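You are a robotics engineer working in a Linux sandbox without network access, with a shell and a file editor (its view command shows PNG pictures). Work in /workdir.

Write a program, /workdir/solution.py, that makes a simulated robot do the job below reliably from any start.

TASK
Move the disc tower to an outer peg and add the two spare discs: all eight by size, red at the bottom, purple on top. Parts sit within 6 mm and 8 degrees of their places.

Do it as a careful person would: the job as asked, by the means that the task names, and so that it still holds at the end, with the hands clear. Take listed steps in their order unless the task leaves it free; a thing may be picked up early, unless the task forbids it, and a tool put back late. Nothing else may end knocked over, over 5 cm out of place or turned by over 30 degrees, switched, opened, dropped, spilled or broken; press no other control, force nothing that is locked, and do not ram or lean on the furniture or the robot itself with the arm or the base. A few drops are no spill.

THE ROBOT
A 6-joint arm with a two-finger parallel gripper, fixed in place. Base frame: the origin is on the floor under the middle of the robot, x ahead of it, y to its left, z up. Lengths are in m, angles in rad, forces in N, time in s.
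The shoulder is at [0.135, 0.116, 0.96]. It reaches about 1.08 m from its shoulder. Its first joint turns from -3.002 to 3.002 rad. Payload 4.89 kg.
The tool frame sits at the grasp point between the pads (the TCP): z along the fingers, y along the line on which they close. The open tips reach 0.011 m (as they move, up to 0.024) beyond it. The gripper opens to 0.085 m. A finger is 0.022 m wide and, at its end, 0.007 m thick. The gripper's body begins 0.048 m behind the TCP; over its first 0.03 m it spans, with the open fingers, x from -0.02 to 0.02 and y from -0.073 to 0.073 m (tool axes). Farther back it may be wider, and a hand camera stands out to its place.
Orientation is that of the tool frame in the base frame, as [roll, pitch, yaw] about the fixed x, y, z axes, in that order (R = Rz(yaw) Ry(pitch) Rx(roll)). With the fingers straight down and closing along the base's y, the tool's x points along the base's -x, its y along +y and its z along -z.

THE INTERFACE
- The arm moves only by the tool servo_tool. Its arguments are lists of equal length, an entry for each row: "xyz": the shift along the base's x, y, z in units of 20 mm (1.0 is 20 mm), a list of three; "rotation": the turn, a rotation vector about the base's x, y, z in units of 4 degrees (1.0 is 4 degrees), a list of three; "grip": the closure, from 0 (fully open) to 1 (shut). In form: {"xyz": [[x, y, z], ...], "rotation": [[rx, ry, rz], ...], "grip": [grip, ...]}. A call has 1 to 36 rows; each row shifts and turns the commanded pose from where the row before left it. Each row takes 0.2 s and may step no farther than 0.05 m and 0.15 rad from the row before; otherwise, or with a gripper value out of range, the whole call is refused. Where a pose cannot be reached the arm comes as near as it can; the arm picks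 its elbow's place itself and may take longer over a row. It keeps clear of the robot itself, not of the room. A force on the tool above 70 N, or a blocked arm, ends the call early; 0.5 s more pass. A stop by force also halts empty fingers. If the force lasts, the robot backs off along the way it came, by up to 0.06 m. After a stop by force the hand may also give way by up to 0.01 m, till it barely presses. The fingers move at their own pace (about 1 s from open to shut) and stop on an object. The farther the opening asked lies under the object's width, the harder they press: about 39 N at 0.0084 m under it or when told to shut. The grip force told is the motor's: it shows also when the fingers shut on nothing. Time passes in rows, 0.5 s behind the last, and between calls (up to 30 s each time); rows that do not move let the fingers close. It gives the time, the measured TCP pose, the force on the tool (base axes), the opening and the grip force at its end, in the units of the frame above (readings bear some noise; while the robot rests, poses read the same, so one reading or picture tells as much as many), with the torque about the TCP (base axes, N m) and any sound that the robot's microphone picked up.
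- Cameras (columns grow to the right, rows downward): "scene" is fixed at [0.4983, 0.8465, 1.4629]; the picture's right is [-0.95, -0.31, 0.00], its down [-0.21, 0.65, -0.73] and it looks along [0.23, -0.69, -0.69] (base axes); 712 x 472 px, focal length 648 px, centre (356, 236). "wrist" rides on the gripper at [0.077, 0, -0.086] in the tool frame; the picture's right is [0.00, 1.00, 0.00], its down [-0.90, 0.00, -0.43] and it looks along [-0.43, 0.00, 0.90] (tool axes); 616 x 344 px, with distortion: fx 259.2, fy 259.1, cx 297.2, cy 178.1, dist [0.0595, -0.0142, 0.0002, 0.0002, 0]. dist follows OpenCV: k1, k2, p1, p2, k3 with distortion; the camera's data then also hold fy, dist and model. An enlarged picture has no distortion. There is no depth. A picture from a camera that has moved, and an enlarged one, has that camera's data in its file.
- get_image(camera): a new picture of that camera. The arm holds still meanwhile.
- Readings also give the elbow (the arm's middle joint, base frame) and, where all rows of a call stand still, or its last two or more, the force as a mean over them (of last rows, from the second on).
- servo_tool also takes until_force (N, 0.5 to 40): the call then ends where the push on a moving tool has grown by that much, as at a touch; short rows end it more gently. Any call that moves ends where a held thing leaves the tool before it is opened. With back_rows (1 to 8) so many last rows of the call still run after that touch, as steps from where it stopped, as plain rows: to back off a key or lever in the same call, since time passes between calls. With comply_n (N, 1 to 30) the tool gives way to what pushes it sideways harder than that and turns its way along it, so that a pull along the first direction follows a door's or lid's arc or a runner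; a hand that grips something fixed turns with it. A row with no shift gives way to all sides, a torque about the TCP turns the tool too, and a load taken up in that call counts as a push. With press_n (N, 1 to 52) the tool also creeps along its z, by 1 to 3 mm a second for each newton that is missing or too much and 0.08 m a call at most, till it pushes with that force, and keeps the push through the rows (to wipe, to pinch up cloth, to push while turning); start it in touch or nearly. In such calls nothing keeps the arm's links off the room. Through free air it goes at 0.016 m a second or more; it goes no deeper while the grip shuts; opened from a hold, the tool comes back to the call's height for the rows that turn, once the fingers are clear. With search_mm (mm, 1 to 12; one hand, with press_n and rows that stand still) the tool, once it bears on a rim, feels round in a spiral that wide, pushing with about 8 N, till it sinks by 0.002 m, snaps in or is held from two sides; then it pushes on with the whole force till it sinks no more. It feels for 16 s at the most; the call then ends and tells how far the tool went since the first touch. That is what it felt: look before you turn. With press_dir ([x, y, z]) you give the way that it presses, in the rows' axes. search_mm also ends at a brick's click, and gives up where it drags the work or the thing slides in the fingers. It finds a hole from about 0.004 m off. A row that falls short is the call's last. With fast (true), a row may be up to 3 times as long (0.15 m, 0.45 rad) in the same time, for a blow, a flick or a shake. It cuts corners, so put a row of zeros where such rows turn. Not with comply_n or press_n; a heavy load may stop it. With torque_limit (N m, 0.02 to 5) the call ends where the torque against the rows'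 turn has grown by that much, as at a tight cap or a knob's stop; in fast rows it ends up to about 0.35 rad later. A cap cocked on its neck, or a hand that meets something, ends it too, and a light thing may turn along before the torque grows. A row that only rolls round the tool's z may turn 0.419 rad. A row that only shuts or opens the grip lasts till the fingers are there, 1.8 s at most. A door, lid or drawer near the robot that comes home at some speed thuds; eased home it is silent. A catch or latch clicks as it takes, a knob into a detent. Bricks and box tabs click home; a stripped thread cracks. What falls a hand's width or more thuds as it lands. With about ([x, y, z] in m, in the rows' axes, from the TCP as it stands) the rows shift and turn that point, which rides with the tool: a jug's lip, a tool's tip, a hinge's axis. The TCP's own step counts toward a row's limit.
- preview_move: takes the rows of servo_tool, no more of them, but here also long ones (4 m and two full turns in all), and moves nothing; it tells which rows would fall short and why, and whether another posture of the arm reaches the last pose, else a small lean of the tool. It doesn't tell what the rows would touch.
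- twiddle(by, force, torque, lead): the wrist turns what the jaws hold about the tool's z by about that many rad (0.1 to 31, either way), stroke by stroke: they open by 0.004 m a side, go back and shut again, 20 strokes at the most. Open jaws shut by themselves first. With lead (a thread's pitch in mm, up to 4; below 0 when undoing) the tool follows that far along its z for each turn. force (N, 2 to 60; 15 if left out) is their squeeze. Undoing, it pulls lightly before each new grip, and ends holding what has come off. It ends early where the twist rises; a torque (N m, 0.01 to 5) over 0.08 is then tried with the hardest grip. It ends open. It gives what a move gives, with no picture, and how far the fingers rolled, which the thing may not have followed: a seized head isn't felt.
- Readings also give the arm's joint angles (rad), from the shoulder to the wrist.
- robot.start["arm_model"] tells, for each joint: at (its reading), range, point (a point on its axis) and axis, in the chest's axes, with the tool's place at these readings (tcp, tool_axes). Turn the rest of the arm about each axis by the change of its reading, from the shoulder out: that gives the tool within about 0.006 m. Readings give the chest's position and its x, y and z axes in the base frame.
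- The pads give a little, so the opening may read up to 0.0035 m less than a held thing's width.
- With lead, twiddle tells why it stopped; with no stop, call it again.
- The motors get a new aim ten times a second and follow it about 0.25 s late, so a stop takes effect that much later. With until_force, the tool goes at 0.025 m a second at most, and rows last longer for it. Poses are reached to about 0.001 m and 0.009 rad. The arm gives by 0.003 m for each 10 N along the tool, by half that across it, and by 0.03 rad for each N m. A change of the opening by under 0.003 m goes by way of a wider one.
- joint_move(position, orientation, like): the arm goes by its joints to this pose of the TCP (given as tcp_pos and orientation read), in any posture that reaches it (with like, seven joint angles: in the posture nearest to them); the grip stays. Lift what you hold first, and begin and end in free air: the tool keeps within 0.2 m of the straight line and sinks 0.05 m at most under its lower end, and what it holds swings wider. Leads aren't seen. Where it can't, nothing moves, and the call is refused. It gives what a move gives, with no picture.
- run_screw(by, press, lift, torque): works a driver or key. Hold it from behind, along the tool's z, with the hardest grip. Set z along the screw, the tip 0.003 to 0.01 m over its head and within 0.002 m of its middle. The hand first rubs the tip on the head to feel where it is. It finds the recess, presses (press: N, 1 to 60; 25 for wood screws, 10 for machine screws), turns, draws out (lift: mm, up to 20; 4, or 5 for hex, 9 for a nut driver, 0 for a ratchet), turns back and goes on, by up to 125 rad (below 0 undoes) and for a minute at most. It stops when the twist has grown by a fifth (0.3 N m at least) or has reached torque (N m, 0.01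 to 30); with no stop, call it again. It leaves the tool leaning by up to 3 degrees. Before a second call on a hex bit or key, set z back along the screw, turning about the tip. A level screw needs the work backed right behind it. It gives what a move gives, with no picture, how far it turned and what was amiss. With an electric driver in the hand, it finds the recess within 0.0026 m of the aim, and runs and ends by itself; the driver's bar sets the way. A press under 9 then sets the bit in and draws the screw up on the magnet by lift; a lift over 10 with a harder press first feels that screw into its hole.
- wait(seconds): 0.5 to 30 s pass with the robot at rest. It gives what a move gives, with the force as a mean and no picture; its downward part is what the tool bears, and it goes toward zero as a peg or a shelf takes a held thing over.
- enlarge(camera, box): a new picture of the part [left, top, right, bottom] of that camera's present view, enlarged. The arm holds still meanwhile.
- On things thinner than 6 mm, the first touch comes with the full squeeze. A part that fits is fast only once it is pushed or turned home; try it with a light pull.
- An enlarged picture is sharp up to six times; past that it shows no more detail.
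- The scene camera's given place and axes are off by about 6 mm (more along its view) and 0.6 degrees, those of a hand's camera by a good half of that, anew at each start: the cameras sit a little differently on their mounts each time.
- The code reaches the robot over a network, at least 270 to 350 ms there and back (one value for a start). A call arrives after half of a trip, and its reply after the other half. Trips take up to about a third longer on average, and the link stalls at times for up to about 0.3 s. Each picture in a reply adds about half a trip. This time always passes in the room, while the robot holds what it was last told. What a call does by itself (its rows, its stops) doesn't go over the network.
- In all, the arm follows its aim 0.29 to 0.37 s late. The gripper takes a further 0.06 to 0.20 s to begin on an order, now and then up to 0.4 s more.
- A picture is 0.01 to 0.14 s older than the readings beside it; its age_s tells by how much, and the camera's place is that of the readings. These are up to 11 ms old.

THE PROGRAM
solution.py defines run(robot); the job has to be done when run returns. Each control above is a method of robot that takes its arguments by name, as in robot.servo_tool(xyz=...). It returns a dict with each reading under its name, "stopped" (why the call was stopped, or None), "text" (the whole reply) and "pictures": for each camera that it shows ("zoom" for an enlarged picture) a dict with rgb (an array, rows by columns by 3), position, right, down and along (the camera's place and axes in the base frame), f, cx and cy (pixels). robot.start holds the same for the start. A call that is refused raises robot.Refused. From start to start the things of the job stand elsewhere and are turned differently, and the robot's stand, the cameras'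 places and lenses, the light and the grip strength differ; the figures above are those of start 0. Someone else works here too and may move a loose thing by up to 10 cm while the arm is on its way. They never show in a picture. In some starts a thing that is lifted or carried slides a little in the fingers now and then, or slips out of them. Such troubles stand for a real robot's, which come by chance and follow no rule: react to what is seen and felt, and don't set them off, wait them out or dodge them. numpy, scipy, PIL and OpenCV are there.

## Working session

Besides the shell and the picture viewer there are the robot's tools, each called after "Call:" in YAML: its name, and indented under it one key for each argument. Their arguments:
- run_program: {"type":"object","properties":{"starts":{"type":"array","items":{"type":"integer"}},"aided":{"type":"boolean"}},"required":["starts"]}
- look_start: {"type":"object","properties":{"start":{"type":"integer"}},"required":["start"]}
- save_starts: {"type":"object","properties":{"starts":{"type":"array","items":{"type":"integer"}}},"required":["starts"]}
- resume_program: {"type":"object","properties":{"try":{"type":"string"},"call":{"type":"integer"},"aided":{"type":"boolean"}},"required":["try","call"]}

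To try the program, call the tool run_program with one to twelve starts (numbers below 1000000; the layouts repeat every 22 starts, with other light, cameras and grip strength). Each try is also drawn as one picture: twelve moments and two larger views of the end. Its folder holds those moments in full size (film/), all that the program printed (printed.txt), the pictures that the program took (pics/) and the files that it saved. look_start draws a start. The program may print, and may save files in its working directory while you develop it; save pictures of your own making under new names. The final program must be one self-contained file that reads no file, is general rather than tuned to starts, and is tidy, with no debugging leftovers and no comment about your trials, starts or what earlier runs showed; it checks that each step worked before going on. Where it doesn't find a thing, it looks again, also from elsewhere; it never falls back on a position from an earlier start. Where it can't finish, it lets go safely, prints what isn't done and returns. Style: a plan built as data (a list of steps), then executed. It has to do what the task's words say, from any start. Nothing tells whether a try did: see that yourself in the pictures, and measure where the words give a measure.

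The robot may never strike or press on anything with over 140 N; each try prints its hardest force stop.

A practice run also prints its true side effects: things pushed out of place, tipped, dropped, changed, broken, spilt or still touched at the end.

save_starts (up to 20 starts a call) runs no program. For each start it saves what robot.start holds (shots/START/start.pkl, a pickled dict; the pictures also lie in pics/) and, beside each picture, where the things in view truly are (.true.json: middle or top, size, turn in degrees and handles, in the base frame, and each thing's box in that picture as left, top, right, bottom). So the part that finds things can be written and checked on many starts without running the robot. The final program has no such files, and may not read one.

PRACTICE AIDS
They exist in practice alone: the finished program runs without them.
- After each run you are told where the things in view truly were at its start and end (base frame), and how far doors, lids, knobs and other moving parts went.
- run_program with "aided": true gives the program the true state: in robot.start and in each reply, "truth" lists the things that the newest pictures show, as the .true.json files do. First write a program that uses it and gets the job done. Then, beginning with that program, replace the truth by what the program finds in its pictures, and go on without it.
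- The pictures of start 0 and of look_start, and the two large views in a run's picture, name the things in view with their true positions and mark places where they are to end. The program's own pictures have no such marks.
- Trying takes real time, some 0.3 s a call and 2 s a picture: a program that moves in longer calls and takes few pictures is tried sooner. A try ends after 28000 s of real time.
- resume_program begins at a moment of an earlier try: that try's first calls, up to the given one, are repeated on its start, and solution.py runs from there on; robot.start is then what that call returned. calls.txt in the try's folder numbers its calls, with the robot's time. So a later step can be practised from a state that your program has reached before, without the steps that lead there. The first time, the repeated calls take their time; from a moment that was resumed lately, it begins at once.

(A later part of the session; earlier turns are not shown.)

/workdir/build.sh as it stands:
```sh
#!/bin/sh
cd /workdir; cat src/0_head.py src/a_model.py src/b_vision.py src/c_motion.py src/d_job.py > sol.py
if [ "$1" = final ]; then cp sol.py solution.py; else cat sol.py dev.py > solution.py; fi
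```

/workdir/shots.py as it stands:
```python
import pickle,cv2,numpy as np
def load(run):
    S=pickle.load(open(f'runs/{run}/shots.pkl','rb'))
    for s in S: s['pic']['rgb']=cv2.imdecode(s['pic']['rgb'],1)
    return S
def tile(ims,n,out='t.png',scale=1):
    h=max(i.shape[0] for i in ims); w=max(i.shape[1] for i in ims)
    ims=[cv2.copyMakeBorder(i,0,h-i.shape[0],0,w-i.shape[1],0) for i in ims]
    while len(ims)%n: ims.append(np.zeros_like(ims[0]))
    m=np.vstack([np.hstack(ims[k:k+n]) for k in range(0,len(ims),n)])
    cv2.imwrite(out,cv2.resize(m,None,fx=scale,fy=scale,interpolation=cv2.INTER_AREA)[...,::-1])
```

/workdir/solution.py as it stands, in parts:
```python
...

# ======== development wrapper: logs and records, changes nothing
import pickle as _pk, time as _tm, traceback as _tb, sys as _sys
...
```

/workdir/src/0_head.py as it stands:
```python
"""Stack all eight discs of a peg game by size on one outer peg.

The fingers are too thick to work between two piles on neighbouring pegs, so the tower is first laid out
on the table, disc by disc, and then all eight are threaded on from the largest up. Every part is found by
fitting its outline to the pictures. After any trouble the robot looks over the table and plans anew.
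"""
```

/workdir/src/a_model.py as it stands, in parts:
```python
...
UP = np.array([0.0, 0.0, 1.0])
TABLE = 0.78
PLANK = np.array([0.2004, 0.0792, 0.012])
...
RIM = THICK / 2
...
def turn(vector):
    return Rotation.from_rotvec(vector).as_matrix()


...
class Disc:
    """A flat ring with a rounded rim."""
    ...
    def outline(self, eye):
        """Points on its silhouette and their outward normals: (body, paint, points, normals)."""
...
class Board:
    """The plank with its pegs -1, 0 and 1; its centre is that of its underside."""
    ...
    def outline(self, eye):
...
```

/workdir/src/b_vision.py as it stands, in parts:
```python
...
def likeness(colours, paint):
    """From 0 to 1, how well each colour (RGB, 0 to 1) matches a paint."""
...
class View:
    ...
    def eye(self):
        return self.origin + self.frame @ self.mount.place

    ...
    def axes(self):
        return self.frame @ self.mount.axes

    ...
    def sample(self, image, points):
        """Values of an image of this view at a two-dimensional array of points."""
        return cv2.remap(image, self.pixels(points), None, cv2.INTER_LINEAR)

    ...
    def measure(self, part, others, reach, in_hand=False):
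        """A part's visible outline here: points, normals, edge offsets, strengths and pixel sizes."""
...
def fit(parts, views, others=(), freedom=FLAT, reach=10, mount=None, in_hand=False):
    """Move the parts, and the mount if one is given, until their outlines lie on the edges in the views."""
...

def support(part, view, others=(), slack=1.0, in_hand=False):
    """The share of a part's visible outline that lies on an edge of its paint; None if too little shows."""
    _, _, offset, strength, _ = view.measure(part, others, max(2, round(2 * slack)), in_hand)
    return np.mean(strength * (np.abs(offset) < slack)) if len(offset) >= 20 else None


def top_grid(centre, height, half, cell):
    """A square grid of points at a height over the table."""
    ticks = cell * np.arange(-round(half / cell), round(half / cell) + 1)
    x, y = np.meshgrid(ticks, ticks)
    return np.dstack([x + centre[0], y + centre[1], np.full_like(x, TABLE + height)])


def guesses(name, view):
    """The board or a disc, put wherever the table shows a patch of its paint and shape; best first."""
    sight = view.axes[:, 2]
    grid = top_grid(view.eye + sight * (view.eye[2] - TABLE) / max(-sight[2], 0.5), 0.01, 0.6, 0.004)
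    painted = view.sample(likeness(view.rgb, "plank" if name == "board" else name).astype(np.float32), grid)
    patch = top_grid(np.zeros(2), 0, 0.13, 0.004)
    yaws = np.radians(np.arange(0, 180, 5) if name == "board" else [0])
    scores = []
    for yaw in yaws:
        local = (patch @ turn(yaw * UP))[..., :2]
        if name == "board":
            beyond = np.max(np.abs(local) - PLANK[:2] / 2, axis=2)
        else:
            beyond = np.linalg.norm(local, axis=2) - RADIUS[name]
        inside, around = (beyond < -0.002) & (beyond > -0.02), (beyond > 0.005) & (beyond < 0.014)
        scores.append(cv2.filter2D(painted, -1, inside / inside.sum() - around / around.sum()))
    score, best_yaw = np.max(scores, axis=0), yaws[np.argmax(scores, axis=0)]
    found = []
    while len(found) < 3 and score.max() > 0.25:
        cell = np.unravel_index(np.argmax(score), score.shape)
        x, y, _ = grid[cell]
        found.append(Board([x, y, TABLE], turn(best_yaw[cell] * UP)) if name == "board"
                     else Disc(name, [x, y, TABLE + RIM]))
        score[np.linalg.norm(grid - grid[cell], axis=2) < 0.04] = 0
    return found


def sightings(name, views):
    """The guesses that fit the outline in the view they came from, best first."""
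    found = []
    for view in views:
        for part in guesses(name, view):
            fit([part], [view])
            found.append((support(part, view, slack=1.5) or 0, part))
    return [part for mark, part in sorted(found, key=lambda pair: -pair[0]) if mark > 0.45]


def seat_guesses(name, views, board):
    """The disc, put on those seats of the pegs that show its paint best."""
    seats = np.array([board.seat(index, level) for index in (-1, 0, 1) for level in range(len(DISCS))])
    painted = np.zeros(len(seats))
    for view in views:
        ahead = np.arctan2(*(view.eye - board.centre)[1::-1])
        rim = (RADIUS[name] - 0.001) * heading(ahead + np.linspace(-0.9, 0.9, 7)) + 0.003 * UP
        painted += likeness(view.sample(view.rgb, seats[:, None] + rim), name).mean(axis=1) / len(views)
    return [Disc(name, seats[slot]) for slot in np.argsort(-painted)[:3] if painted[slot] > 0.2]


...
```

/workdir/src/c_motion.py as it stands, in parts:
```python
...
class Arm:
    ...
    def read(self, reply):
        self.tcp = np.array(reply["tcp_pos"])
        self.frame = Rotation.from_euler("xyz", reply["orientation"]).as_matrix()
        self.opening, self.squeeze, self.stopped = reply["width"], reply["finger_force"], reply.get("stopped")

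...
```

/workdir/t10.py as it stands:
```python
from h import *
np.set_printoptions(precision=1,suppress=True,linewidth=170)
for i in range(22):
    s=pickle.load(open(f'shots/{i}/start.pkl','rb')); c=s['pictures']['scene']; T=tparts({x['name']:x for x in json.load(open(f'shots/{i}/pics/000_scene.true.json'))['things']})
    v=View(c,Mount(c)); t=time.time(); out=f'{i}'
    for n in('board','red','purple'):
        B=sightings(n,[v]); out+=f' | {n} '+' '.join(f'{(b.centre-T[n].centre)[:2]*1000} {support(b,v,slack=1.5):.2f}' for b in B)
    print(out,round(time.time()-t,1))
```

View /workdir/t.png

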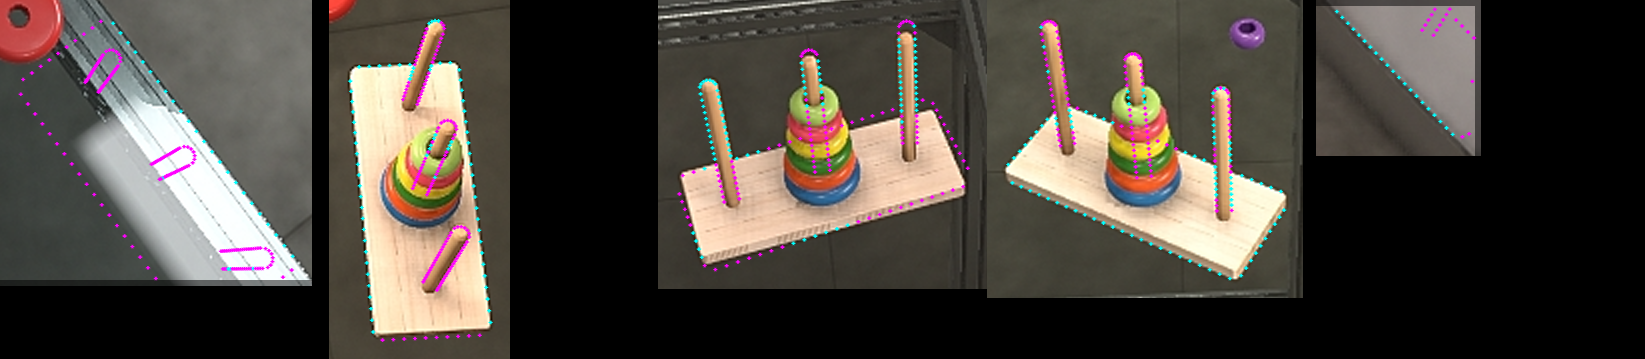

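```bash
cd /workdir && python - <<'E'
s=open('src/b_vision.py').read()
a=s.index("def guesses(name, view):"); b=s.index("def seat_guesses")
s=s[:a]+'''def stand_out(image, beyond):
    """How much more paint lies just within a shape than just outside; `beyond` is the distance from its edge."""
    inside, around = (beyond < -0.002) & (beyond > -0.02), (beyond > 0.005) & (beyond < 0.014)
    return cv2.filter2D(image, -1, inside / inside.sum() - around / around.sum())


def guesses(name, view):
    """The board or a disc, put wherever the table shows a patch of its paint and shape; best first."""
    sight = view.axes[:, 2]
    grid = top_grid(view.eye + sight * (view.eye[2] - TABLE) / max(-sight[2], 0.5), 0.01, 0.6, 0.004)
    patch = top_grid(np.zeros(2), 0, 0.13, 0.004)[..., :2]
    painted = view.sample(likeness(view.rgb, "plank" if name == "board" else name), grid)
    if name == "board":
        tan = likeness(view.rgb, "peg")
        pegs = np.mean([view.sample(tan, grid + height * UP) for height in np.arange(0.02, 0.13, 0.02)], axis=0)
        yaws = np.radians(np.arange(0, 180, 4))
        folded = [np.abs(patch @ turn(yaw * UP)[:2, :2]) for yaw in yaws]
        scores = [stand_out(painted, np.max(local - PLANK[:2] / 2, axis=2))
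                  + stand_out(pegs, np.linalg.norm(local - [PEG_PITCH, 0], axis=2) - PEG_RADIUS - 0.001)
                  for local in folded]
    else:
        yaws, scores = [0.0], [stand_out(painted, np.linalg.norm(patch, axis=2) - RADIUS[name])]
    score, best_yaw = np.max(scores, axis=0), np.argmax(scores, axis=0)
    found = []
    while len(found) < 3 and score.max() > 0.25:
        cell = np.unravel_index(np.argmax(score), score.shape)
        x, y, _ = grid[cell]
        found.append(Board([x, y, TABLE], turn(yaws[best_yaw[cell]] * UP)) if name == "board"
                     else Disc(name, [x, y, TABLE + RIM]))
        score[np.linalg.norm(grid - grid[cell], axis=2) < 0.04] = 0
    return found


def sightings(name, views):
    """The guesses whose outline roughly fits the view they came from, best first."""
    found = []
    for view in views:
        for part in guesses(name, view):
            fit([part], [view])
            found.append((support(part, view, slack=3, least=0.6) or 0, part))
    return [part for mark, part in sorted(found, key=lambda pair: -pair[0]) if mark > 0.45]


'''+s[b:]
a=s.index("def support("); b=s.index("def top_grid")
s=s[:a]+'''def support(part, view, others=(), slack=1.0, least=0.25, in_hand=False):
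    """The share of a part's visible outline that lies within `slack` pixels of an edge of its paint.

    None if less than the share `least` of the outline is in view.
    """
    _, _, offset, strength, _ = view.measure(part, others, max(2, round(1.5 * slack)), in_hand)
    whole = sum(len(points) for _, _, points, _ in part.outline(view.eye))
    return np.mean(strength * (np.abs(offset) < slack)) if len(offset) >= least * whole else None


'''+s[b:]
open('src/b_vision.py','w').write(s)
E
./build.sh; sed -i 's/slack=1.5/slack=3/' t10.py; python t10.py | cut -c1-150
```

```text
0 | board [-3.7  2.9] 0.74 [-10.   13.9] 0.62 [ 10.6 -22.4] 0.59 | red [-0.2  0.7] 1.00 | purple [-2.8  4.2] 1.00 2.9
1 | board [-1.1  1. ] 0.72 | red [-0.9 -0.3] 1.00 [-13.3 173.1] 0.46 [  6.9 336.7] 0.45 | purple [0.2 0.5] 0.99 2.9
2 | board [-12.1  10. ] 0.82 | red [-10.3  10.1] 1.00 | purple [-13.8  10.1] 1.00 3.3
3 | board [-9.   6.9] 0.86 [-54.5  57.5] 0.52 | red [-12.1   7.6] 1.00 [ 21.5 248.9] 0.50 | purple [-9.6  7.5] 1.00 3.0
4 | board [5.3 6.9] 0.90 | red [4.9 6.9] 1.00 | purple [4.4 7.3] 0.98 3.0
5 | board [ 1.3 13.7] 0.86 [ 1.3 13.7] 0.85 | red [-2.6 17.1] 1.00 [146.9 440.1] 0.62 [115.2 234.1] 0.48 | purple [ 2.9 11. ] 1.00 3.1
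6 | board [-0.4 14. ] 0.89 | red [-2.2 16.1] 1.00 [ 33.2 388.7] 0.50 | purple [-1.3 13.1] 1.00 3.0
7 | board [-11.8  13.5] 0.68 | red [-8.   9.8] 1.00 | purple [-10.5  20.2] 1.00 3.0
8 | board [-11.2   7.3] 0.76 | red [-12.    8.7] 1.00 | purple [-11.9   7.2] 0.99 2.9
9 | board [1.  4.3] 0.90 [67.4 19.6] 0.53 | red [-0.9  4.4] 1.00 | purple [-0.4  5.3] 1.00 3.0
10 | board [-11.7  -1.1] 0.85 [-4.7 28.3] 0.48 | red [-14.   -2.1] 1.00 [-17.3 368.5] 0.56 [-24.6 179.6] 0.48 | purple [-10.6  -0.3] 0.99 3.1
11 | board [-6.3  2.1] 0.82 | red [-7.2  3.5] 1.00 | purple [-5.4  0.9] 1.00 3.0
12 | board [ 3.8 -3.6] 0.81 | red [ 3.9 -5.9] 1.00 | purple [ 4.9 -1.8] 1.00 3.0
13 | board [4.3 3.7] 0.84 | red [3.8 4.9] 1.00 | purple [5.2 3.4] 1.00 3.0
14 | board [-6.7 -2.3] 0.91 [49.1 34.1] 0.53 | red [-3.8 -4.5] 1.00 | purple [-7.6 -0.5] 1.00 3.0
15 | board [-2.1  1.3] 0.86 | red [-1.5  1.8] 1.00 | purple [-3.9  2.5] 1.00 3.0
16 | board [-4.9  7. ] 0.89 [-72.7   2.6] 0.54 | red [-5.   7.6] 1.00 | purple [-4.8  8. ] 0.98 2.8
17 | board [-8.7 -6.1] 0.64 | red [-5.9 -9. ] 1.00 | purple [-8.  -8.3] 0.99 3.3
18 | board [9.8 4.9] 0.90 | red [9.  5.3] 1.00 | purple [10.9  4.3] 1.00 3.0
19 | board [ 7.1 -0.3] 0.78 | red [ 7.4 -1.3] 1.00 | purple [7.9 0. ] 1.00 3.1
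20 | board [-7.5  2.1] 0.62 | red [-6.9  1.7] 1.00 | purple [-10.4   4.7] 1.00 3.1
21 | board [7.5 0.5] 0.87 | red [ 7.1 -1.5] 1.00 | purple [ 9.9 -0.2] 1.00 3.4
```

Call:
run_program:
  starts: [3,5,13,14]
  aided: true

```text
start 3: the program ran to its end; ended at 646 s after 270 calls; force stops 0; side effects: none; picture: runs/011_start3/film.png
truly, at the start (base frame, m): wooden peg board middle [0.697, 0.508, 0.852], turned -48.0 degrees; red disc middle [0.508, 0.563, 0.788], turned -20.0 degrees; blue disc middle [0.697, 0.508, 0.8], turned -46.0 degrees; orange disc middle [0.697, 0.509, 0.815], turned -29.0 degrees; large green disc middle [0.697, 0.508, 0.831], turned -12.0 degrees; yellow disc middle [0.698, 0.508, 0.846], turned 5.0 degrees; pink disc middle [0.696, 0.508, 0.861], turned 22.0 degrees; small green disc middle [0.698, 0.509, 0.876], turned 39.0 degrees; purple disc middle [0.794, 0.409, 0.788], turned 93.0 degrees
truly, at the end (base frame, m): wooden peg board middle [0.694, 0.505, 0.852], turned -48.0 degrees; red disc middle [0.649, 0.556, 0.8], turned -47.0 degrees; blue disc middle [0.65, 0.556, 0.815], turned -65.0 degrees; orange disc middle [0.651, 0.557, 0.831], turned -110.0 degrees; large green disc middle [0.649, 0.556, 0.846], turned -84.0 degrees; yellow disc middle [0.649, 0.556, 0.861], turned -80.0 degrees; pink disc middle [0.651, 0.556, 0.876], turned -50.0 degrees; small green disc middle [0.65, 0.558, 0.892], turned 29.0 degrees; purple disc middle [0.65, 0.558, 0.907], turned 50.0 degrees; terminal cover middle [0.626, 0.792, 0.816], turned to -0.0 degrees (shut 0.0, open 85.0); mains cord middle [0.95, 0.638, 0.783]
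truly, parts that move: terminal cover turns from 0 (shut) to 85 (open) degrees: -0 at the start, -0 to -0 on the way, -0 at the end; red stop button slides from 0 (shut) to 4 (open) mm: 0 at the start, 0 to 0 on the way, 0 at the end
Done: all eight discs are on an outer peg, by size.

start 5: the program ran to its end; ended at 617 s after 258 calls; force stops 0; side effects: none; picture: runs/011_start5/film.png
truly, at the start (base frame, m): wooden peg board middle [0.596, 0.468, 0.852], turned 148.0 degrees; red disc middle [0.392, 0.555, 0.788], turned -118.0 degrees; blue disc middle [0.595, 0.468, 0.8], turned 151.0 degrees; orange disc middle [0.596, 0.467, 0.815], turned 168.0 degrees; large green disc middle [0.595, 0.468, 0.831], turned -175.0 degrees; yellow disc middle [0.595, 0.468, 0.846], turned -158.0 degrees; pink disc middle [0.596, 0.468, 0.861], turned -141.0 degrees; small green disc middle [0.595, 0.467, 0.876], turned -124.0 degrees; purple disc middle [0.78, 0.332, 0.788], turned -75.0 degrees
truly, at the end (base frame, m): wooden peg board middle [0.594, 0.469, 0.852], turned 148.0 degrees; red disc middle [0.536, 0.505, 0.8], turned -137.0 degrees; blue disc middle [0.537, 0.505, 0.815], turned 137.0 degrees; orange disc middle [0.537, 0.506, 0.831], turned 152.0 degrees; large green disc middle [0.538, 0.506, 0.846], turned -168.0 degrees; yellow disc middle [0.536, 0.506, 0.861], turned -178.0 degrees; pink disc middle [0.536, 0.506, 0.876], turned -148.0 degrees; small green disc middle [0.536, 0.506, 0.892], turned -148.0 degrees; purple disc middle [0.537, 0.507, 0.907], turned -59.0 degrees; terminal cover middle [0.59, 0.757, 0.816], turned to -0.0 degrees (shut 0.0, open 85.0); mains cord middle [0.915, 0.603, 0.783]
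truly, parts that move: terminal cover turns from 0 (shut) to 85 (open) degrees: -0 at the start, -0 to -0 on the way, -0 at the end; red stop button slides from 0 (shut) to 4 (open) mm: 0 at the start, 0 to 0 on the way, 0 at the end
Done: all eight discs are on an outer peg, by size.

start 13: the program ran to its end; ended at 740 s after 241 calls; force stops 0; side effects: none; picture: runs/011_start13/film.png
truly, at the start (base frame, m): wooden peg board middle [0.738, 0.499, 0.852], turned -148.0 degrees; red disc middle [0.526, 0.507, 0.788], turned -135.0 degrees; blue disc middle [0.737, 0.499, 0.8], turned -145.0 degrees; orange disc middle [0.739, 0.498, 0.815], turned -128.0 degrees; large green disc middle [0.738, 0.499, 0.831], turned -111.0 degrees; yellow disc middle [0.738, 0.498, 0.846], turned -94.0 degrees; pink disc middle [0.738, 0.499, 0.861], turned -77.0 degrees; small green disc middle [0.738, 0.498, 0.876], turned -60.0 degrees; purple disc middle [0.859, 0.427, 0.788], turned -101.0 degrees
truly, at the end (base frame, m): wooden peg board middle [0.738, 0.498, 0.852], turned -148.0 degrees; red disc middle [0.526, 0.507, 0.788], turned -135.0 degrees; blue disc middle [0.737, 0.498, 0.8], turned -145.0 degrees; orange disc middle [0.739, 0.497, 0.815], turned -128.0 degrees; large green disc middle [0.738, 0.497, 0.831], turned -111.0 degrees; yellow disc middle [0.811, 0.363, 0.788], turned -177.0 degrees; pink disc middle [0.74, 0.387, 0.788], turned -151.0 degrees; small green disc middle [0.786, 0.429, 0.788], turned -120.0 degrees; purple disc middle [0.859, 0.427, 0.788], turned -101.0 degrees; terminal cover middle [0.697, 0.721, 0.816], turned to -0.0 degrees (shut 0.0, open 85.0); mains cord middle [1.021, 0.567,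 0.783]; red stop button middle [0.641, 0.816, 0.869], slid to 0.0 (shut 0.0, open 0.004); power unit middle [0.713, 0.804, 0.818], turned -45.0 degrees; black capacitor middle [0.726, 0.879, 0.863], turned -45.0 degrees
truly, parts that move: terminal cover turns from 0 (shut) to 85 (open) degrees: -0 at the start, -0 to -0 on the way, -0 at the end; red stop button slides from 0 (shut) to 4 (open) mm: 0 at the start, 0 to 0 on the way, 0 at the end
Looking again, as the large green disc is not where it was expected.
Looking again, as the large green disc is not where it was expected.
Looking again, as the hand did not get to its place (out of reach).
Looking again, as the hand did not get to its place (out of reach).
Looking again, as the large green disc is not where it was expected.
Looking again, as the large green disc is not where it was expected.
Looking again, as the large green disc is not where it was expected.
Looking again, as the large green disc is not where it was expected.
Looking again, as the large green disc is not where it was expected.
Looking again, as the large green disc is not where it was expected.
Looking again, as the large green disc is not where it was expected.
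Looking again, as the large green disc is not where it was expected.
Looking again, as the large green disc is not where it was expected.
Looking again, as the large green disc is not where it was expected.
Not done. Not stacked: red, blue, orange, large green, yellow, pink, small green, purple. Not found: none.

start 14: the program ran to its end; ended at 909 s after 267 calls; force stops 0; side effects: none; picture: runs/011_start14/film.png
truly, at the start (base frame, m): wooden peg board middle [0.79, 0.414, 0.852], turned 33.0 degrees; red disc middle [0.539, 0.486, 0.788], turned -95.0 degrees; blue disc middle [0.79, 0.414, 0.8], turned 35.0 degrees; orange disc middle [0.789, 0.414, 0.815], turned 52.0 degrees; large green disc middle [0.79, 0.414, 0.831], turned 69.0 degrees; yellow disc middle [0.79, 0.415, 0.846], turned 86.0 degrees; pink disc middle [0.79, 0.413, 0.861], turned 103.0 degrees; small green disc middle [0.79, 0.415, 0.876], turned 120.0 degrees; purple disc middle [0.87, 0.22, 0.788], turned 7.0 degrees
truly, at the end (base frame, m): wooden peg board middle [0.79, 0.414, 0.852], turned 33.0 degrees; red disc middle [0.539, 0.486, 0.788], turned -95.0 degrees; blue disc middle [0.79, 0.414, 0.8], turned 35.0 degrees; orange disc middle [0.789, 0.414, 0.815], turned 52.0 degrees; large green disc middle [0.79, 0.414, 0.831], turned 69.0 degrees; yellow disc middle [0.996, 0.318, 0.788], turned -33.0 degrees; pink disc middle [0.805, 0.206, 0.788], turned -3.0 degrees; small green disc middle [0.804, 0.3, 0.788], turned 54.0 degrees; purple disc middle [0.87, 0.22, 0.788], turned 7.0 degrees; terminal cover middle [0.697, 0.651, 0.816], turned to -0.0 degrees (shut 0.0, open 85.0); mains cord middle [1.021, 0.497, 0.783]; power unit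 middle [0.713, 0.733, 0.818], turned -45.0 degrees; red stop button middle [0.641, 0.745, 0.869], slid to 0.0 (shut 0.0, open 0.004); black capacitor middle [0.726, 0.809, 0.863], turned -45.0 degrees
truly, parts that move: terminal cover turns from 0 (shut) to 85 (open) degrees: -0 at the start, -0 to -0 on the way, -0 at the end; red stop button slides from 0 (shut) to 4 (open) mm: 0 at the start, 0 to 0 on the way, 0 at the end
Looking again, as the large green disc is not where it was expected.
Looking again, as the large green disc is not where it was expected.
Looking again, as the large green disc is not where it was expected.
Looking again, as the large green disc is not where it was expected.
Looking again, as the large green disc is not where it was expected.
Looking again, as the large green disc is not where it was expected.
Looking again, as the large green disc is not where it was expected.
Looking again, as the large green disc is not where it was expected.
Looking again, as the large green disc is not where it was expected.
Looking again, as the large green disc is not where it was expected.
Looking again, as the large green disc is not where it was expected.
Looking again, as the large green disc is not where it was expected.
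Looking again, as the large green disc is not where it was expected.
Looking again, as the large green disc is not where it was expected.
Not done. Not stacked: red, blue, orange, large green, yellow, pink, small green, purple. Not found: none.
```

```bash
cd /workdir && grep -v "   move True" runs/011_start13/log.txt | head -62 | cut -c1-170; grep -B3 "out of reach" runs/011_start13/log.txt | head -8| cut -c1-170; grep spot runs/011_start14/log.txt | head -4 | cut -c1-170; tail -1 runs/011_start3/log.txt
cat > rp.py <<'E'
"""replay helpers"""
import pickle,sys,cv2,numpy as np
def records(run):
    R=pickle.load(open(f'runs/{run}/rec.pkl','rb'))
    for n,k,o in R:
        for p in (o.get('pictures') or {}).values(): p['rgb']=cv2.imdecode(p['rgb'],1)
    return R
class Stop(BaseException): pass
class Fake:
    class Refused(Exception): pass
    def __init__(s,R,upto): s.R=R; s.i=0; s.upto=upto; s.start=R[0][2]
    def __getattr__(s,n):
        def call(**k):
            s.i+=1
            if s.i>s.upto or s.i>=len(s.R): raise Stop
            assert s.R[s.i][0]==n,(s.i,n,s.R[s.i][0]); return s.R[s.i][2]
        return call
def replay(run,upto,src=None):
    """state of the program as it was run, just before call upto+1"""
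    G={}; code=open(src or f'runs/{run}/solution.py').read().split('# ======== development')[0]; exec(code,G); jobs=[]
    init=G['Job'].__init__
    def new(s,r): init(s,r); jobs.append(s)
    G['Job'].__init__=new; R=records(run)
    try: G['run'](Fake(R,upto))
    except Stop: pass
    return jobs[0],R,G
E
```

```text
  22.5 SURVEY # 11 board [737.9, 498.6] 32.3  err [-0.1, -0.4] truetilt 0 mount [80.0, -0.0, -90.5] spots 3023 tall 276
  22.5       purple [859.1, 427.0, 787.7] 0.0 None  err [0.1, 0.0, -0.3] truetilt 0
  22.5       small green [737.9, 498.1, 876.4] 0.0 (0, 5)  err [-0.1, 0.1, 0.4] truetilt 0
  22.5       pink [738.0, 499.1, 861.1] 0.0 (0, 4)  err [-0.0, 0.1, 0.1] truetilt 0
  22.5       yellow [737.7, 497.8, 845.7] 0.0 (0, 3)  err [-0.3, -0.2, -0.3] truetilt 0
  22.5       large green [737.6, 498.8, 830.4] 0.0 (0, 2)  err [-0.4, -0.2, -0.6] truetilt 0
  22.5       orange [738.4, 498.3, 815.0] 0.0 (0, 1)  err [-0.6, 0.3, 0.0] truetilt 0
  22.5       blue [737.4, 498.7, 799.7] 0.0 (0, 0)  err [0.4, -0.3, -0.3] truetilt 0
  22.5       red [525.4, 506.4, 787.7] 0.0 None  err [-0.6, -0.6, -0.3] truetilt 0
  48.0 board 1.0 sup 0.99  err [0.1, -1.3] truetilt 0 # 14
  52.3 disc small green 2.2 sup 0.86  err [-0.9, 1.2, 0.4] truetilt 0 # 16
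  54.0    settle [0.1, 0.2, -0.0]
  58.2 PICKED small green tilt 45 swing 84 w 0.1
  58.2 spot small green [785.9, 426.6] swing 30
  72.6    move False [0.3, 1.6, 6.3] F [0.2, 1.0, 0.1] w 0.0345 33.5 stopped in row 11: the force on the tool changed by as much as was asked; the commanded pose now lies
  74.2 SET [0.2, 1.5, 0.2]
  76.1 disc small green 1.0 sup 1.0  err [-0.2, -1.4, -0.3] truetilt 0 # 25
  84.8 board 0.2 sup 0.98  err [0.3, -1.2] truetilt 0 # 29
  89.7 disc pink 2.0 sup 0.6  err [-0.5, 1.2, 0.1] truetilt 0 # 31
  89.7    settle [-0.6, -0.8, -0.6]
  94.4 PICKED pink tilt 45 swing 84 w -0.5
  94.4 spot pink [737.9, 386.6] swing 15
 110.2    move False [1.3, -0.8, 6.4] F [0.3, 0.1, 1.0] w 0.0385 33.9 stopped in row 10: the force on the tool changed by as much as was asked; the commanded pose now lie
 111.8 SET [1.3, -0.8, 0.4]
 113.7 disc pink 1.5 sup 1.0  err [-0.6, -0.6, -0.3] truetilt 0 # 39
 123.0 board 0.2 sup 0.97  err [0.4, -1.2] truetilt 0 # 43
 128.5 disc yellow 0.6 sup 0.9  err [0.8, -1.3, -0.3] truetilt 0 # 45
 130.3    settle [-0.7, 0.0, -0.5]
 134.6 PICKED yellow tilt 45 swing 87 w -0.1
 134.6 spot yellow [809.9, 362.6] swing 15
 152.5    move False [0.8, 0.2, 6.1] F [0.5, -0.2, 1.0] w 0.0435 33.5 stopped in row 12: the force on the tool changed by as much as was asked; the commanded pose now lie
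 154.1 SET [1.0, -0.7, 0.3]
 156.1 disc yellow 0.2 sup 1.0  err [-0.9, -0.4, -0.3] truetilt 0 # 54
 165.5 board 0.6 sup 0.99  err [-0.0, -0.7] truetilt 0 # 58
 171.6 TROUBLE track_disc the large green disc is not where it was expected # 60 sup 0.25
 194.3 SURVEY # 71 board [737.9, 497.8] 32.3  err [-0.1, -0.2] truetilt 0 mount [79.9, -0.3, -90.6] spots 3493 tall 213
 194.3       purple [859.5, 426.6, 787.7] 0.0 None  err [0.5, -0.4, -0.3] truetilt 0
 194.3       small green [786.6, 428.1, 787.7] 0.0 None  err [0.6, -0.9, -0.3] truetilt 0
 194.3       pink [740.2, 386.0, 787.7] 0.0 None  err [0.2, -1.0, -0.3] truetilt 0
 194.3       yellow [811.2, 362.3, 787.7] 0.0 None  err [0.2, -0.7, -0.3] truetilt 0
 194.3       large green [738.0, 497.0, 830.4] 0.0 (0, 2)  err [-0.0, 0.0, -0.6] truetilt 0
 194.3       orange [738.6, 497.1, 815.0] 0.0 (0, 1)  err [-0.4, 0.1, 0.0] truetilt 0
 194.3       blue [737.3, 497.9, 799.7] 0.0 (0, 0)  err [0.3, -0.1, -0.3] truetilt 0
 194.3       red [525.8, 506.1, 787.7] 0.0 None  err [-0.2, -0.9, -0.3] truetilt 0
 215.7 board 0.7 sup 0.99  err [0.3, -0.6] truetilt 0 # 74
 221.8 TROUBLE track_disc the large green disc is not where it was expected # 76 sup 0.3
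 233.6    move False [-0.0, -3.8, 3.7] F [-0.5, 0.4, 0.4] w 0.0605 0.1 
 233.6 TROUBLE survey the hand did not get to its place (out of reach) # 80 sup 0.3
 236.6    move False [0.7, 3.8, -3.5] F [0.4, -0.4, 1.0] w 0.0605 0.1 
 236.6 TROUBLE survey the hand did not get to its place (out of reach) # 81 sup 0.3
 252.5 SURVEY # 91 board [737.7, 498.1] 32.3  err [-0.3, 0.1] truetilt 0 mount [79.2, -0.3, -90.7] spots 3521 tall 219
 252.5       purple [858.9, 426.9, 787.7] 0.0 None  err [-0.1, -0.1, -0.3] truetilt 0
 252.5       small green [786.3, 428.3, 787.7] 0.0 None  err [0.3, -0.7, -0.3] truetilt 0
 252.5       pink [739.7, 386.4, 787.7] 0.0 None  err [-0.3, -0.6, -0.3] truetilt 0
 252.5       yellow [810.7, 362.7, 787.7] 0.0 None  err [-0.3, -0.3, -0.3] truetilt 0
 252.5       large green [737.9, 497.2, 830.4] 0.0 (0, 2)  err [-0.1, 0.2, -0.6] truetilt 0
 252.5       orange [738.6, 497.4, 815.0] 0.0 (0, 1)  err [-0.4, 0.4, 0.0] truetilt 0
 252.5       blue [737.2, 498.1, 799.7] 0.0 (0, 0)  err [0.2, 0.1, -0.3] truetilt 0
 252.5       red [525.4, 506.4, 787.7] 0.0 None  err [-0.6, -0.6, -0.3] truetilt 0
 276.4 board 0.7 sup 0.98  err [0.2, -0.2] truetilt 0 # 94
 282.6 TROUBLE track_disc the large green disc is not where it was expected # 96 sup 0.23
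 305.1 SURVEY # 107 board [738.0, 497.8] 32.5  err [-0.0, -0.2] truetilt 0 mount [79.7, -1.0, -90.5] spots 3521 tall 231
 225.3    move True [1.4, 0.0, -0.9] F [-1.4, -0.4, -0.1] w 0.0605 0.1 
 230.1    move True [1.4, 0.0, 1.4] F [0.0, -0.6, -1.0] w 0.0605 0.1 
 233.6    move False [-0.0, -3.8, 3.7] F [-0.5, 0.4, 0.4] w 0.0605 0.1 
 233.6 TROUBLE survey the hand did not get to its place (out of reach) # 80 sup 0.3
 236.6    move False [0.7, 3.8, -3.5] F [0.4, -0.4, 1.0] w 0.0605 0.1 
 236.6 TROUBLE survey the hand did not get to its place (out of reach) # 81 sup 0.3
  23.4 SURVEY # 11 board [789.7, 413.7] 32.9  err [-0.3, -0.3] truetilt 0 mount [78.6, -3.7, -86.2] spots 3621 tall 189
  57.3 spot small green [805.7, 301.7] swing 15
 107.7 spot pink [805.7, 205.7] swing 0
 162.9 spot yellow [997.7, 317.7] swing -15
 645.8 cpu 77.998770122
```

```bash
cd /workdir; ls; cat build.sh; wc -l src/*.py dev.py h.py rp.py; cat src/0_head.py src/a_model.py
```

```text
build.sh
dev.py
h.py
k2.py
kin.py
m0.png
m1.png
m2.png
m3.png
meas.py
mont.py
pics
proto1.py
proto2.py
proto3.py
rect.py
rp.py
runs
shots
shots.py
sol.py
solution.py
src
start0
t.png
t1.py
t10.py
t11.py
t2.py
t3.py
t4.py
t5.py
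t6.py
t7.py
t8.py
t9.py
tile.py
#!/bin/sh
cd /workdir; cat src/0_head.py src/a_model.py src/b_vision.py src/c_motion.py src/d_job.py > sol.py
if [ "$1" = final ]; then cp sol.py solution.py; else cat sol.py dev.py > solution.py; fi
    7 src/0_head.py
  161 src/a_model.py
  257 src/b_vision.py
  155 src/c_motion.py
  355 src/d_job.py
   55 dev.py
   30 h.py
   26 rp.py
 1046 total
"""Stack all eight discs of a peg game by size on one outer peg.

The fingers are too thick to work between two piles on neighbouring pegs, so the tower is first laid out
on the table, disc by disc, and then all eight are threaded on from the largest up. Every part is found by
fitting its outline to the pictures. After any trouble the robot looks over the table and plans anew.
"""

import itertools
from typing import NamedTuple

import cv2
import numpy as np
from scipy.spatial.transform import Rotation

# ---------------------------------------------------------------- the game and the hand (m, rad)

UP = np.array([0.0, 0.0, 1.0])
TABLE = 0.78
PLANK = np.array([0.2004, 0.0792, 0.012])
PEG_TOP, PEG_PITCH, PEG_RADIUS = 0.145, 0.0682, 0.0054
THICK = 0.01535
RIM = THICK / 2
DISCS = ["red", "blue", "orange", "large green", "yellow", "pink", "small green", "purple"]
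RADIUS = {name: (0.062 - 0.0046 * rank) / 2 for rank, name in enumerate(DISCS)}
# Hue range (degrees), saturation range and least brightness of each surface.
PAINT = {
    "red": (-4, 8, 0.45, 1, 0.2),
    "blue": (192, 220, 0.38, 1, 0.18),
    "orange": (10, 28, 0.5, 1, 0.2),
    "large green": (80, 128, 0.45, 1, 0.12),
    "yellow": (48, 64, 0.48, 1, 0.25),
    "pink": (-20, -2, 0.38, 1, 0.2),
    "small green": (60, 102, 0.28, 0.62, 0.22),
    "purple": (255, 290, 0.32, 1, 0.15),
    "peg": (22, 62, 0.22, 0.55, 0.3),
    "plank": (-180, 180, 0, 0.3, 0.5),
}
FULL_OPENING = 0.0854


def unit(v):
    return v / np.maximum(np.linalg.norm(v, axis=-1, keepdims=True), 1e-9)


def heading(angle):
    return np.stack([np.cos(angle), np.sin(angle), np.zeros_like(angle)], axis=-1)


def turn(vector):
    return Rotation.from_rotvec(vector).as_matrix()


def circle(count):
    return heading(np.arange(count) * 2 * np.pi / count)


def fingertip(opening):
    """How far the fingertips reach beyond the TCP; they swing on links as they close."""
    return np.sqrt(0.0575 ** 2 - (0.037 - (FULL_OPENING - opening) / 2) ** 2) - 0.033


def finger_boxes(opening):
    """Both fingers as boxes (lowest corner, highest corner) in the tool frame."""
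    z, y = fingertip(opening), opening / 2
    one = np.array([[(-0.011, y, z - 0.040), (0.011, y + 0.0075, z)],
                    [(-0.010, y, z - 0.045), (0.010, y + 0.014, z - 0.005)],
                    [(-0.014, y, z - 0.058), (0.014, y + 0.031, z - 0.044)]])
    return np.vstack([one, np.sort(one * [1, -1, 1], axis=1)])


def hand_boxes(opening):
    """Fingers, gripper body, flange and camera as boxes in the tool frame."""
    y = max(opening / 2 + 0.031, 0.068)
    return np.vstack([finger_boxes(opening),
                      [[(-0.020, -y, -0.100), (0.020, y, fingertip(opening) - 0.058)],
                       [(-0.040, -0.040, -0.290), (0.040, 0.040, -0.085)],
                       [(-0.056, -0.019, -0.125), (-0.030, 0.019, -0.083)],
                       [(0.030, -0.008, -0.125), (0.080, 0.008, -0.092)],
                       [(0.064, -0.016, -0.121), (0.091, 0.016, -0.081)],
                       [(0.080, -0.016, -0.115), (0.098, 0.016, -0.092)]]])


def as_balls(centres, radius):
    return np.c_[centres, np.full(len(centres), radius)]


class Disc:
    """A flat ring with a rounded rim."""

    def __init__(self, name, centre, axes=np.eye(3)):
        self.name, self.radius = name, RADIUS[name]
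        self.centre, self.axes = np.array(centre, float), axes

    def lean(self):
        return np.arccos(min(abs(self.axes[2, 2]), 1.0))

    def bodies(self):
        """Its volume as balls (x, y, z, radius), by name of body."""
        ring = (self.radius - RIM) * circle(16) @ self.axes.T
        return {self.name: as_balls(self.centre + np.vstack([ring, ring[::2] / 2]), RIM)}

    def outline(self, eye):
        """Points on its silhouette and their outward normals: (body, paint, points, normals)."""
        axis, core = self.axes[:, 2], self.radius - RIM
        sight = unit(self.centre - eye)
        side = unit(np.cross(sight, axis + 1e-4))
        flat = circle(64) * [max(abs(sight @ axis), 0.05) ** 0.7, 1, 0]
        normals = flat[:, :1] * side + flat[:, 1:2] * np.cross(side, sight)
        points = self.centre
        for _ in range(4):
            ray = unit(points - eye)
            normals = unit(normals - ray * np.sum(normals * ray, axis=-1, keepdims=True))
            points = self.centre + core * unit(normals - np.outer(normals @ axis, axis)) + RIM * normals
        return [(self.name, self.name, points, normals)]


class Board:
    """The plank with its pegs -1, 0 and 1; its centre is that of its underside."""

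    name = "board"

    def __init__(self, centre, axes):
        self.centre, self.axes = np.array(centre, float), axes

    def peg(self, index, height):
        return self.centre + index * PEG_PITCH * self.axes[:, 0] + np.multiply.outer(height, self.axes[:, 2])

    def seat(self, index, level):
        return self.peg(index, PLANK[2] + THICK * (level + 0.5))

    def seat_of(self, disc):
        """(peg, level) if the disc is on a peg, else None."""
        for index in (-1, 0, 1):
            offset = disc.centre - self.seat(index, 0)
            if np.linalg.norm(offset[:2]) < 0.006 and offset[2] > -RIM:
                return index, round(offset[2] / THICK)
        return None

    def bodies(self):
        half = PLANK / 2 - PLANK[2] / 2
        grid = [(x, y, PLANK[2] / 2) for x in np.linspace(-half[0], half[0], 24)
                for y in np.linspace(-half[1], half[1], 9)]
        heights = np.arange(PEG_TOP - PEG_RADIUS, PLANK[2], -0.005)
        return {"plank": as_balls(self.centre + grid @ self.axes.T, PLANK[2] / 2),
                **{index: as_balls(self.peg(index, heights), PEG_RADIUS) for index in (-1, 0, 1)}}

    def outline(self, eye):
        pieces = []
        for index in (-1, 0, 1):
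            shaft = self.peg(index, np.linspace(PLANK[2] + 0.006, PEG_TOP - 0.009, 20))
            cap = self.peg(index, PEG_TOP - PEG_RADIUS)
            side = unit(np.cross(cap - eye, self.axes[:, 2]))
            arc = circle(16)[1:8]
            over = arc[:, :1] * side + arc[:, 1:2] * unit(np.cross(side, cap - eye))
            normals = np.vstack([[side] * 20, [-side] * 20, over])
            pieces.append((index, "peg", np.vstack([shaft, shaft, [cap] * 7]) + PEG_RADIUS * normals, normals))
        for across, along, count in ((0, 1, 10), (1, 0, 24)):
            for sign in (-1, 1):
                outward = sign * self.axes[:, across]
                middle = self.centre + outward * PLANK[across] / 2
                if outward @ (eye - middle) < 0:
                    middle = middle + PLANK[2] * self.axes[:, 2]
                points = middle + np.outer(np.linspace(-1, 1, count) * (PLANK[along] / 2 - 0.006), self.axes[:, along])
                normal = unit(np.cross(self.axes[:, along], middle - eye))
                pieces.append(("plank", "plank", points, np.tile(normal * np.sign(normal @ outward), (count, 1))))
        return pieces
```

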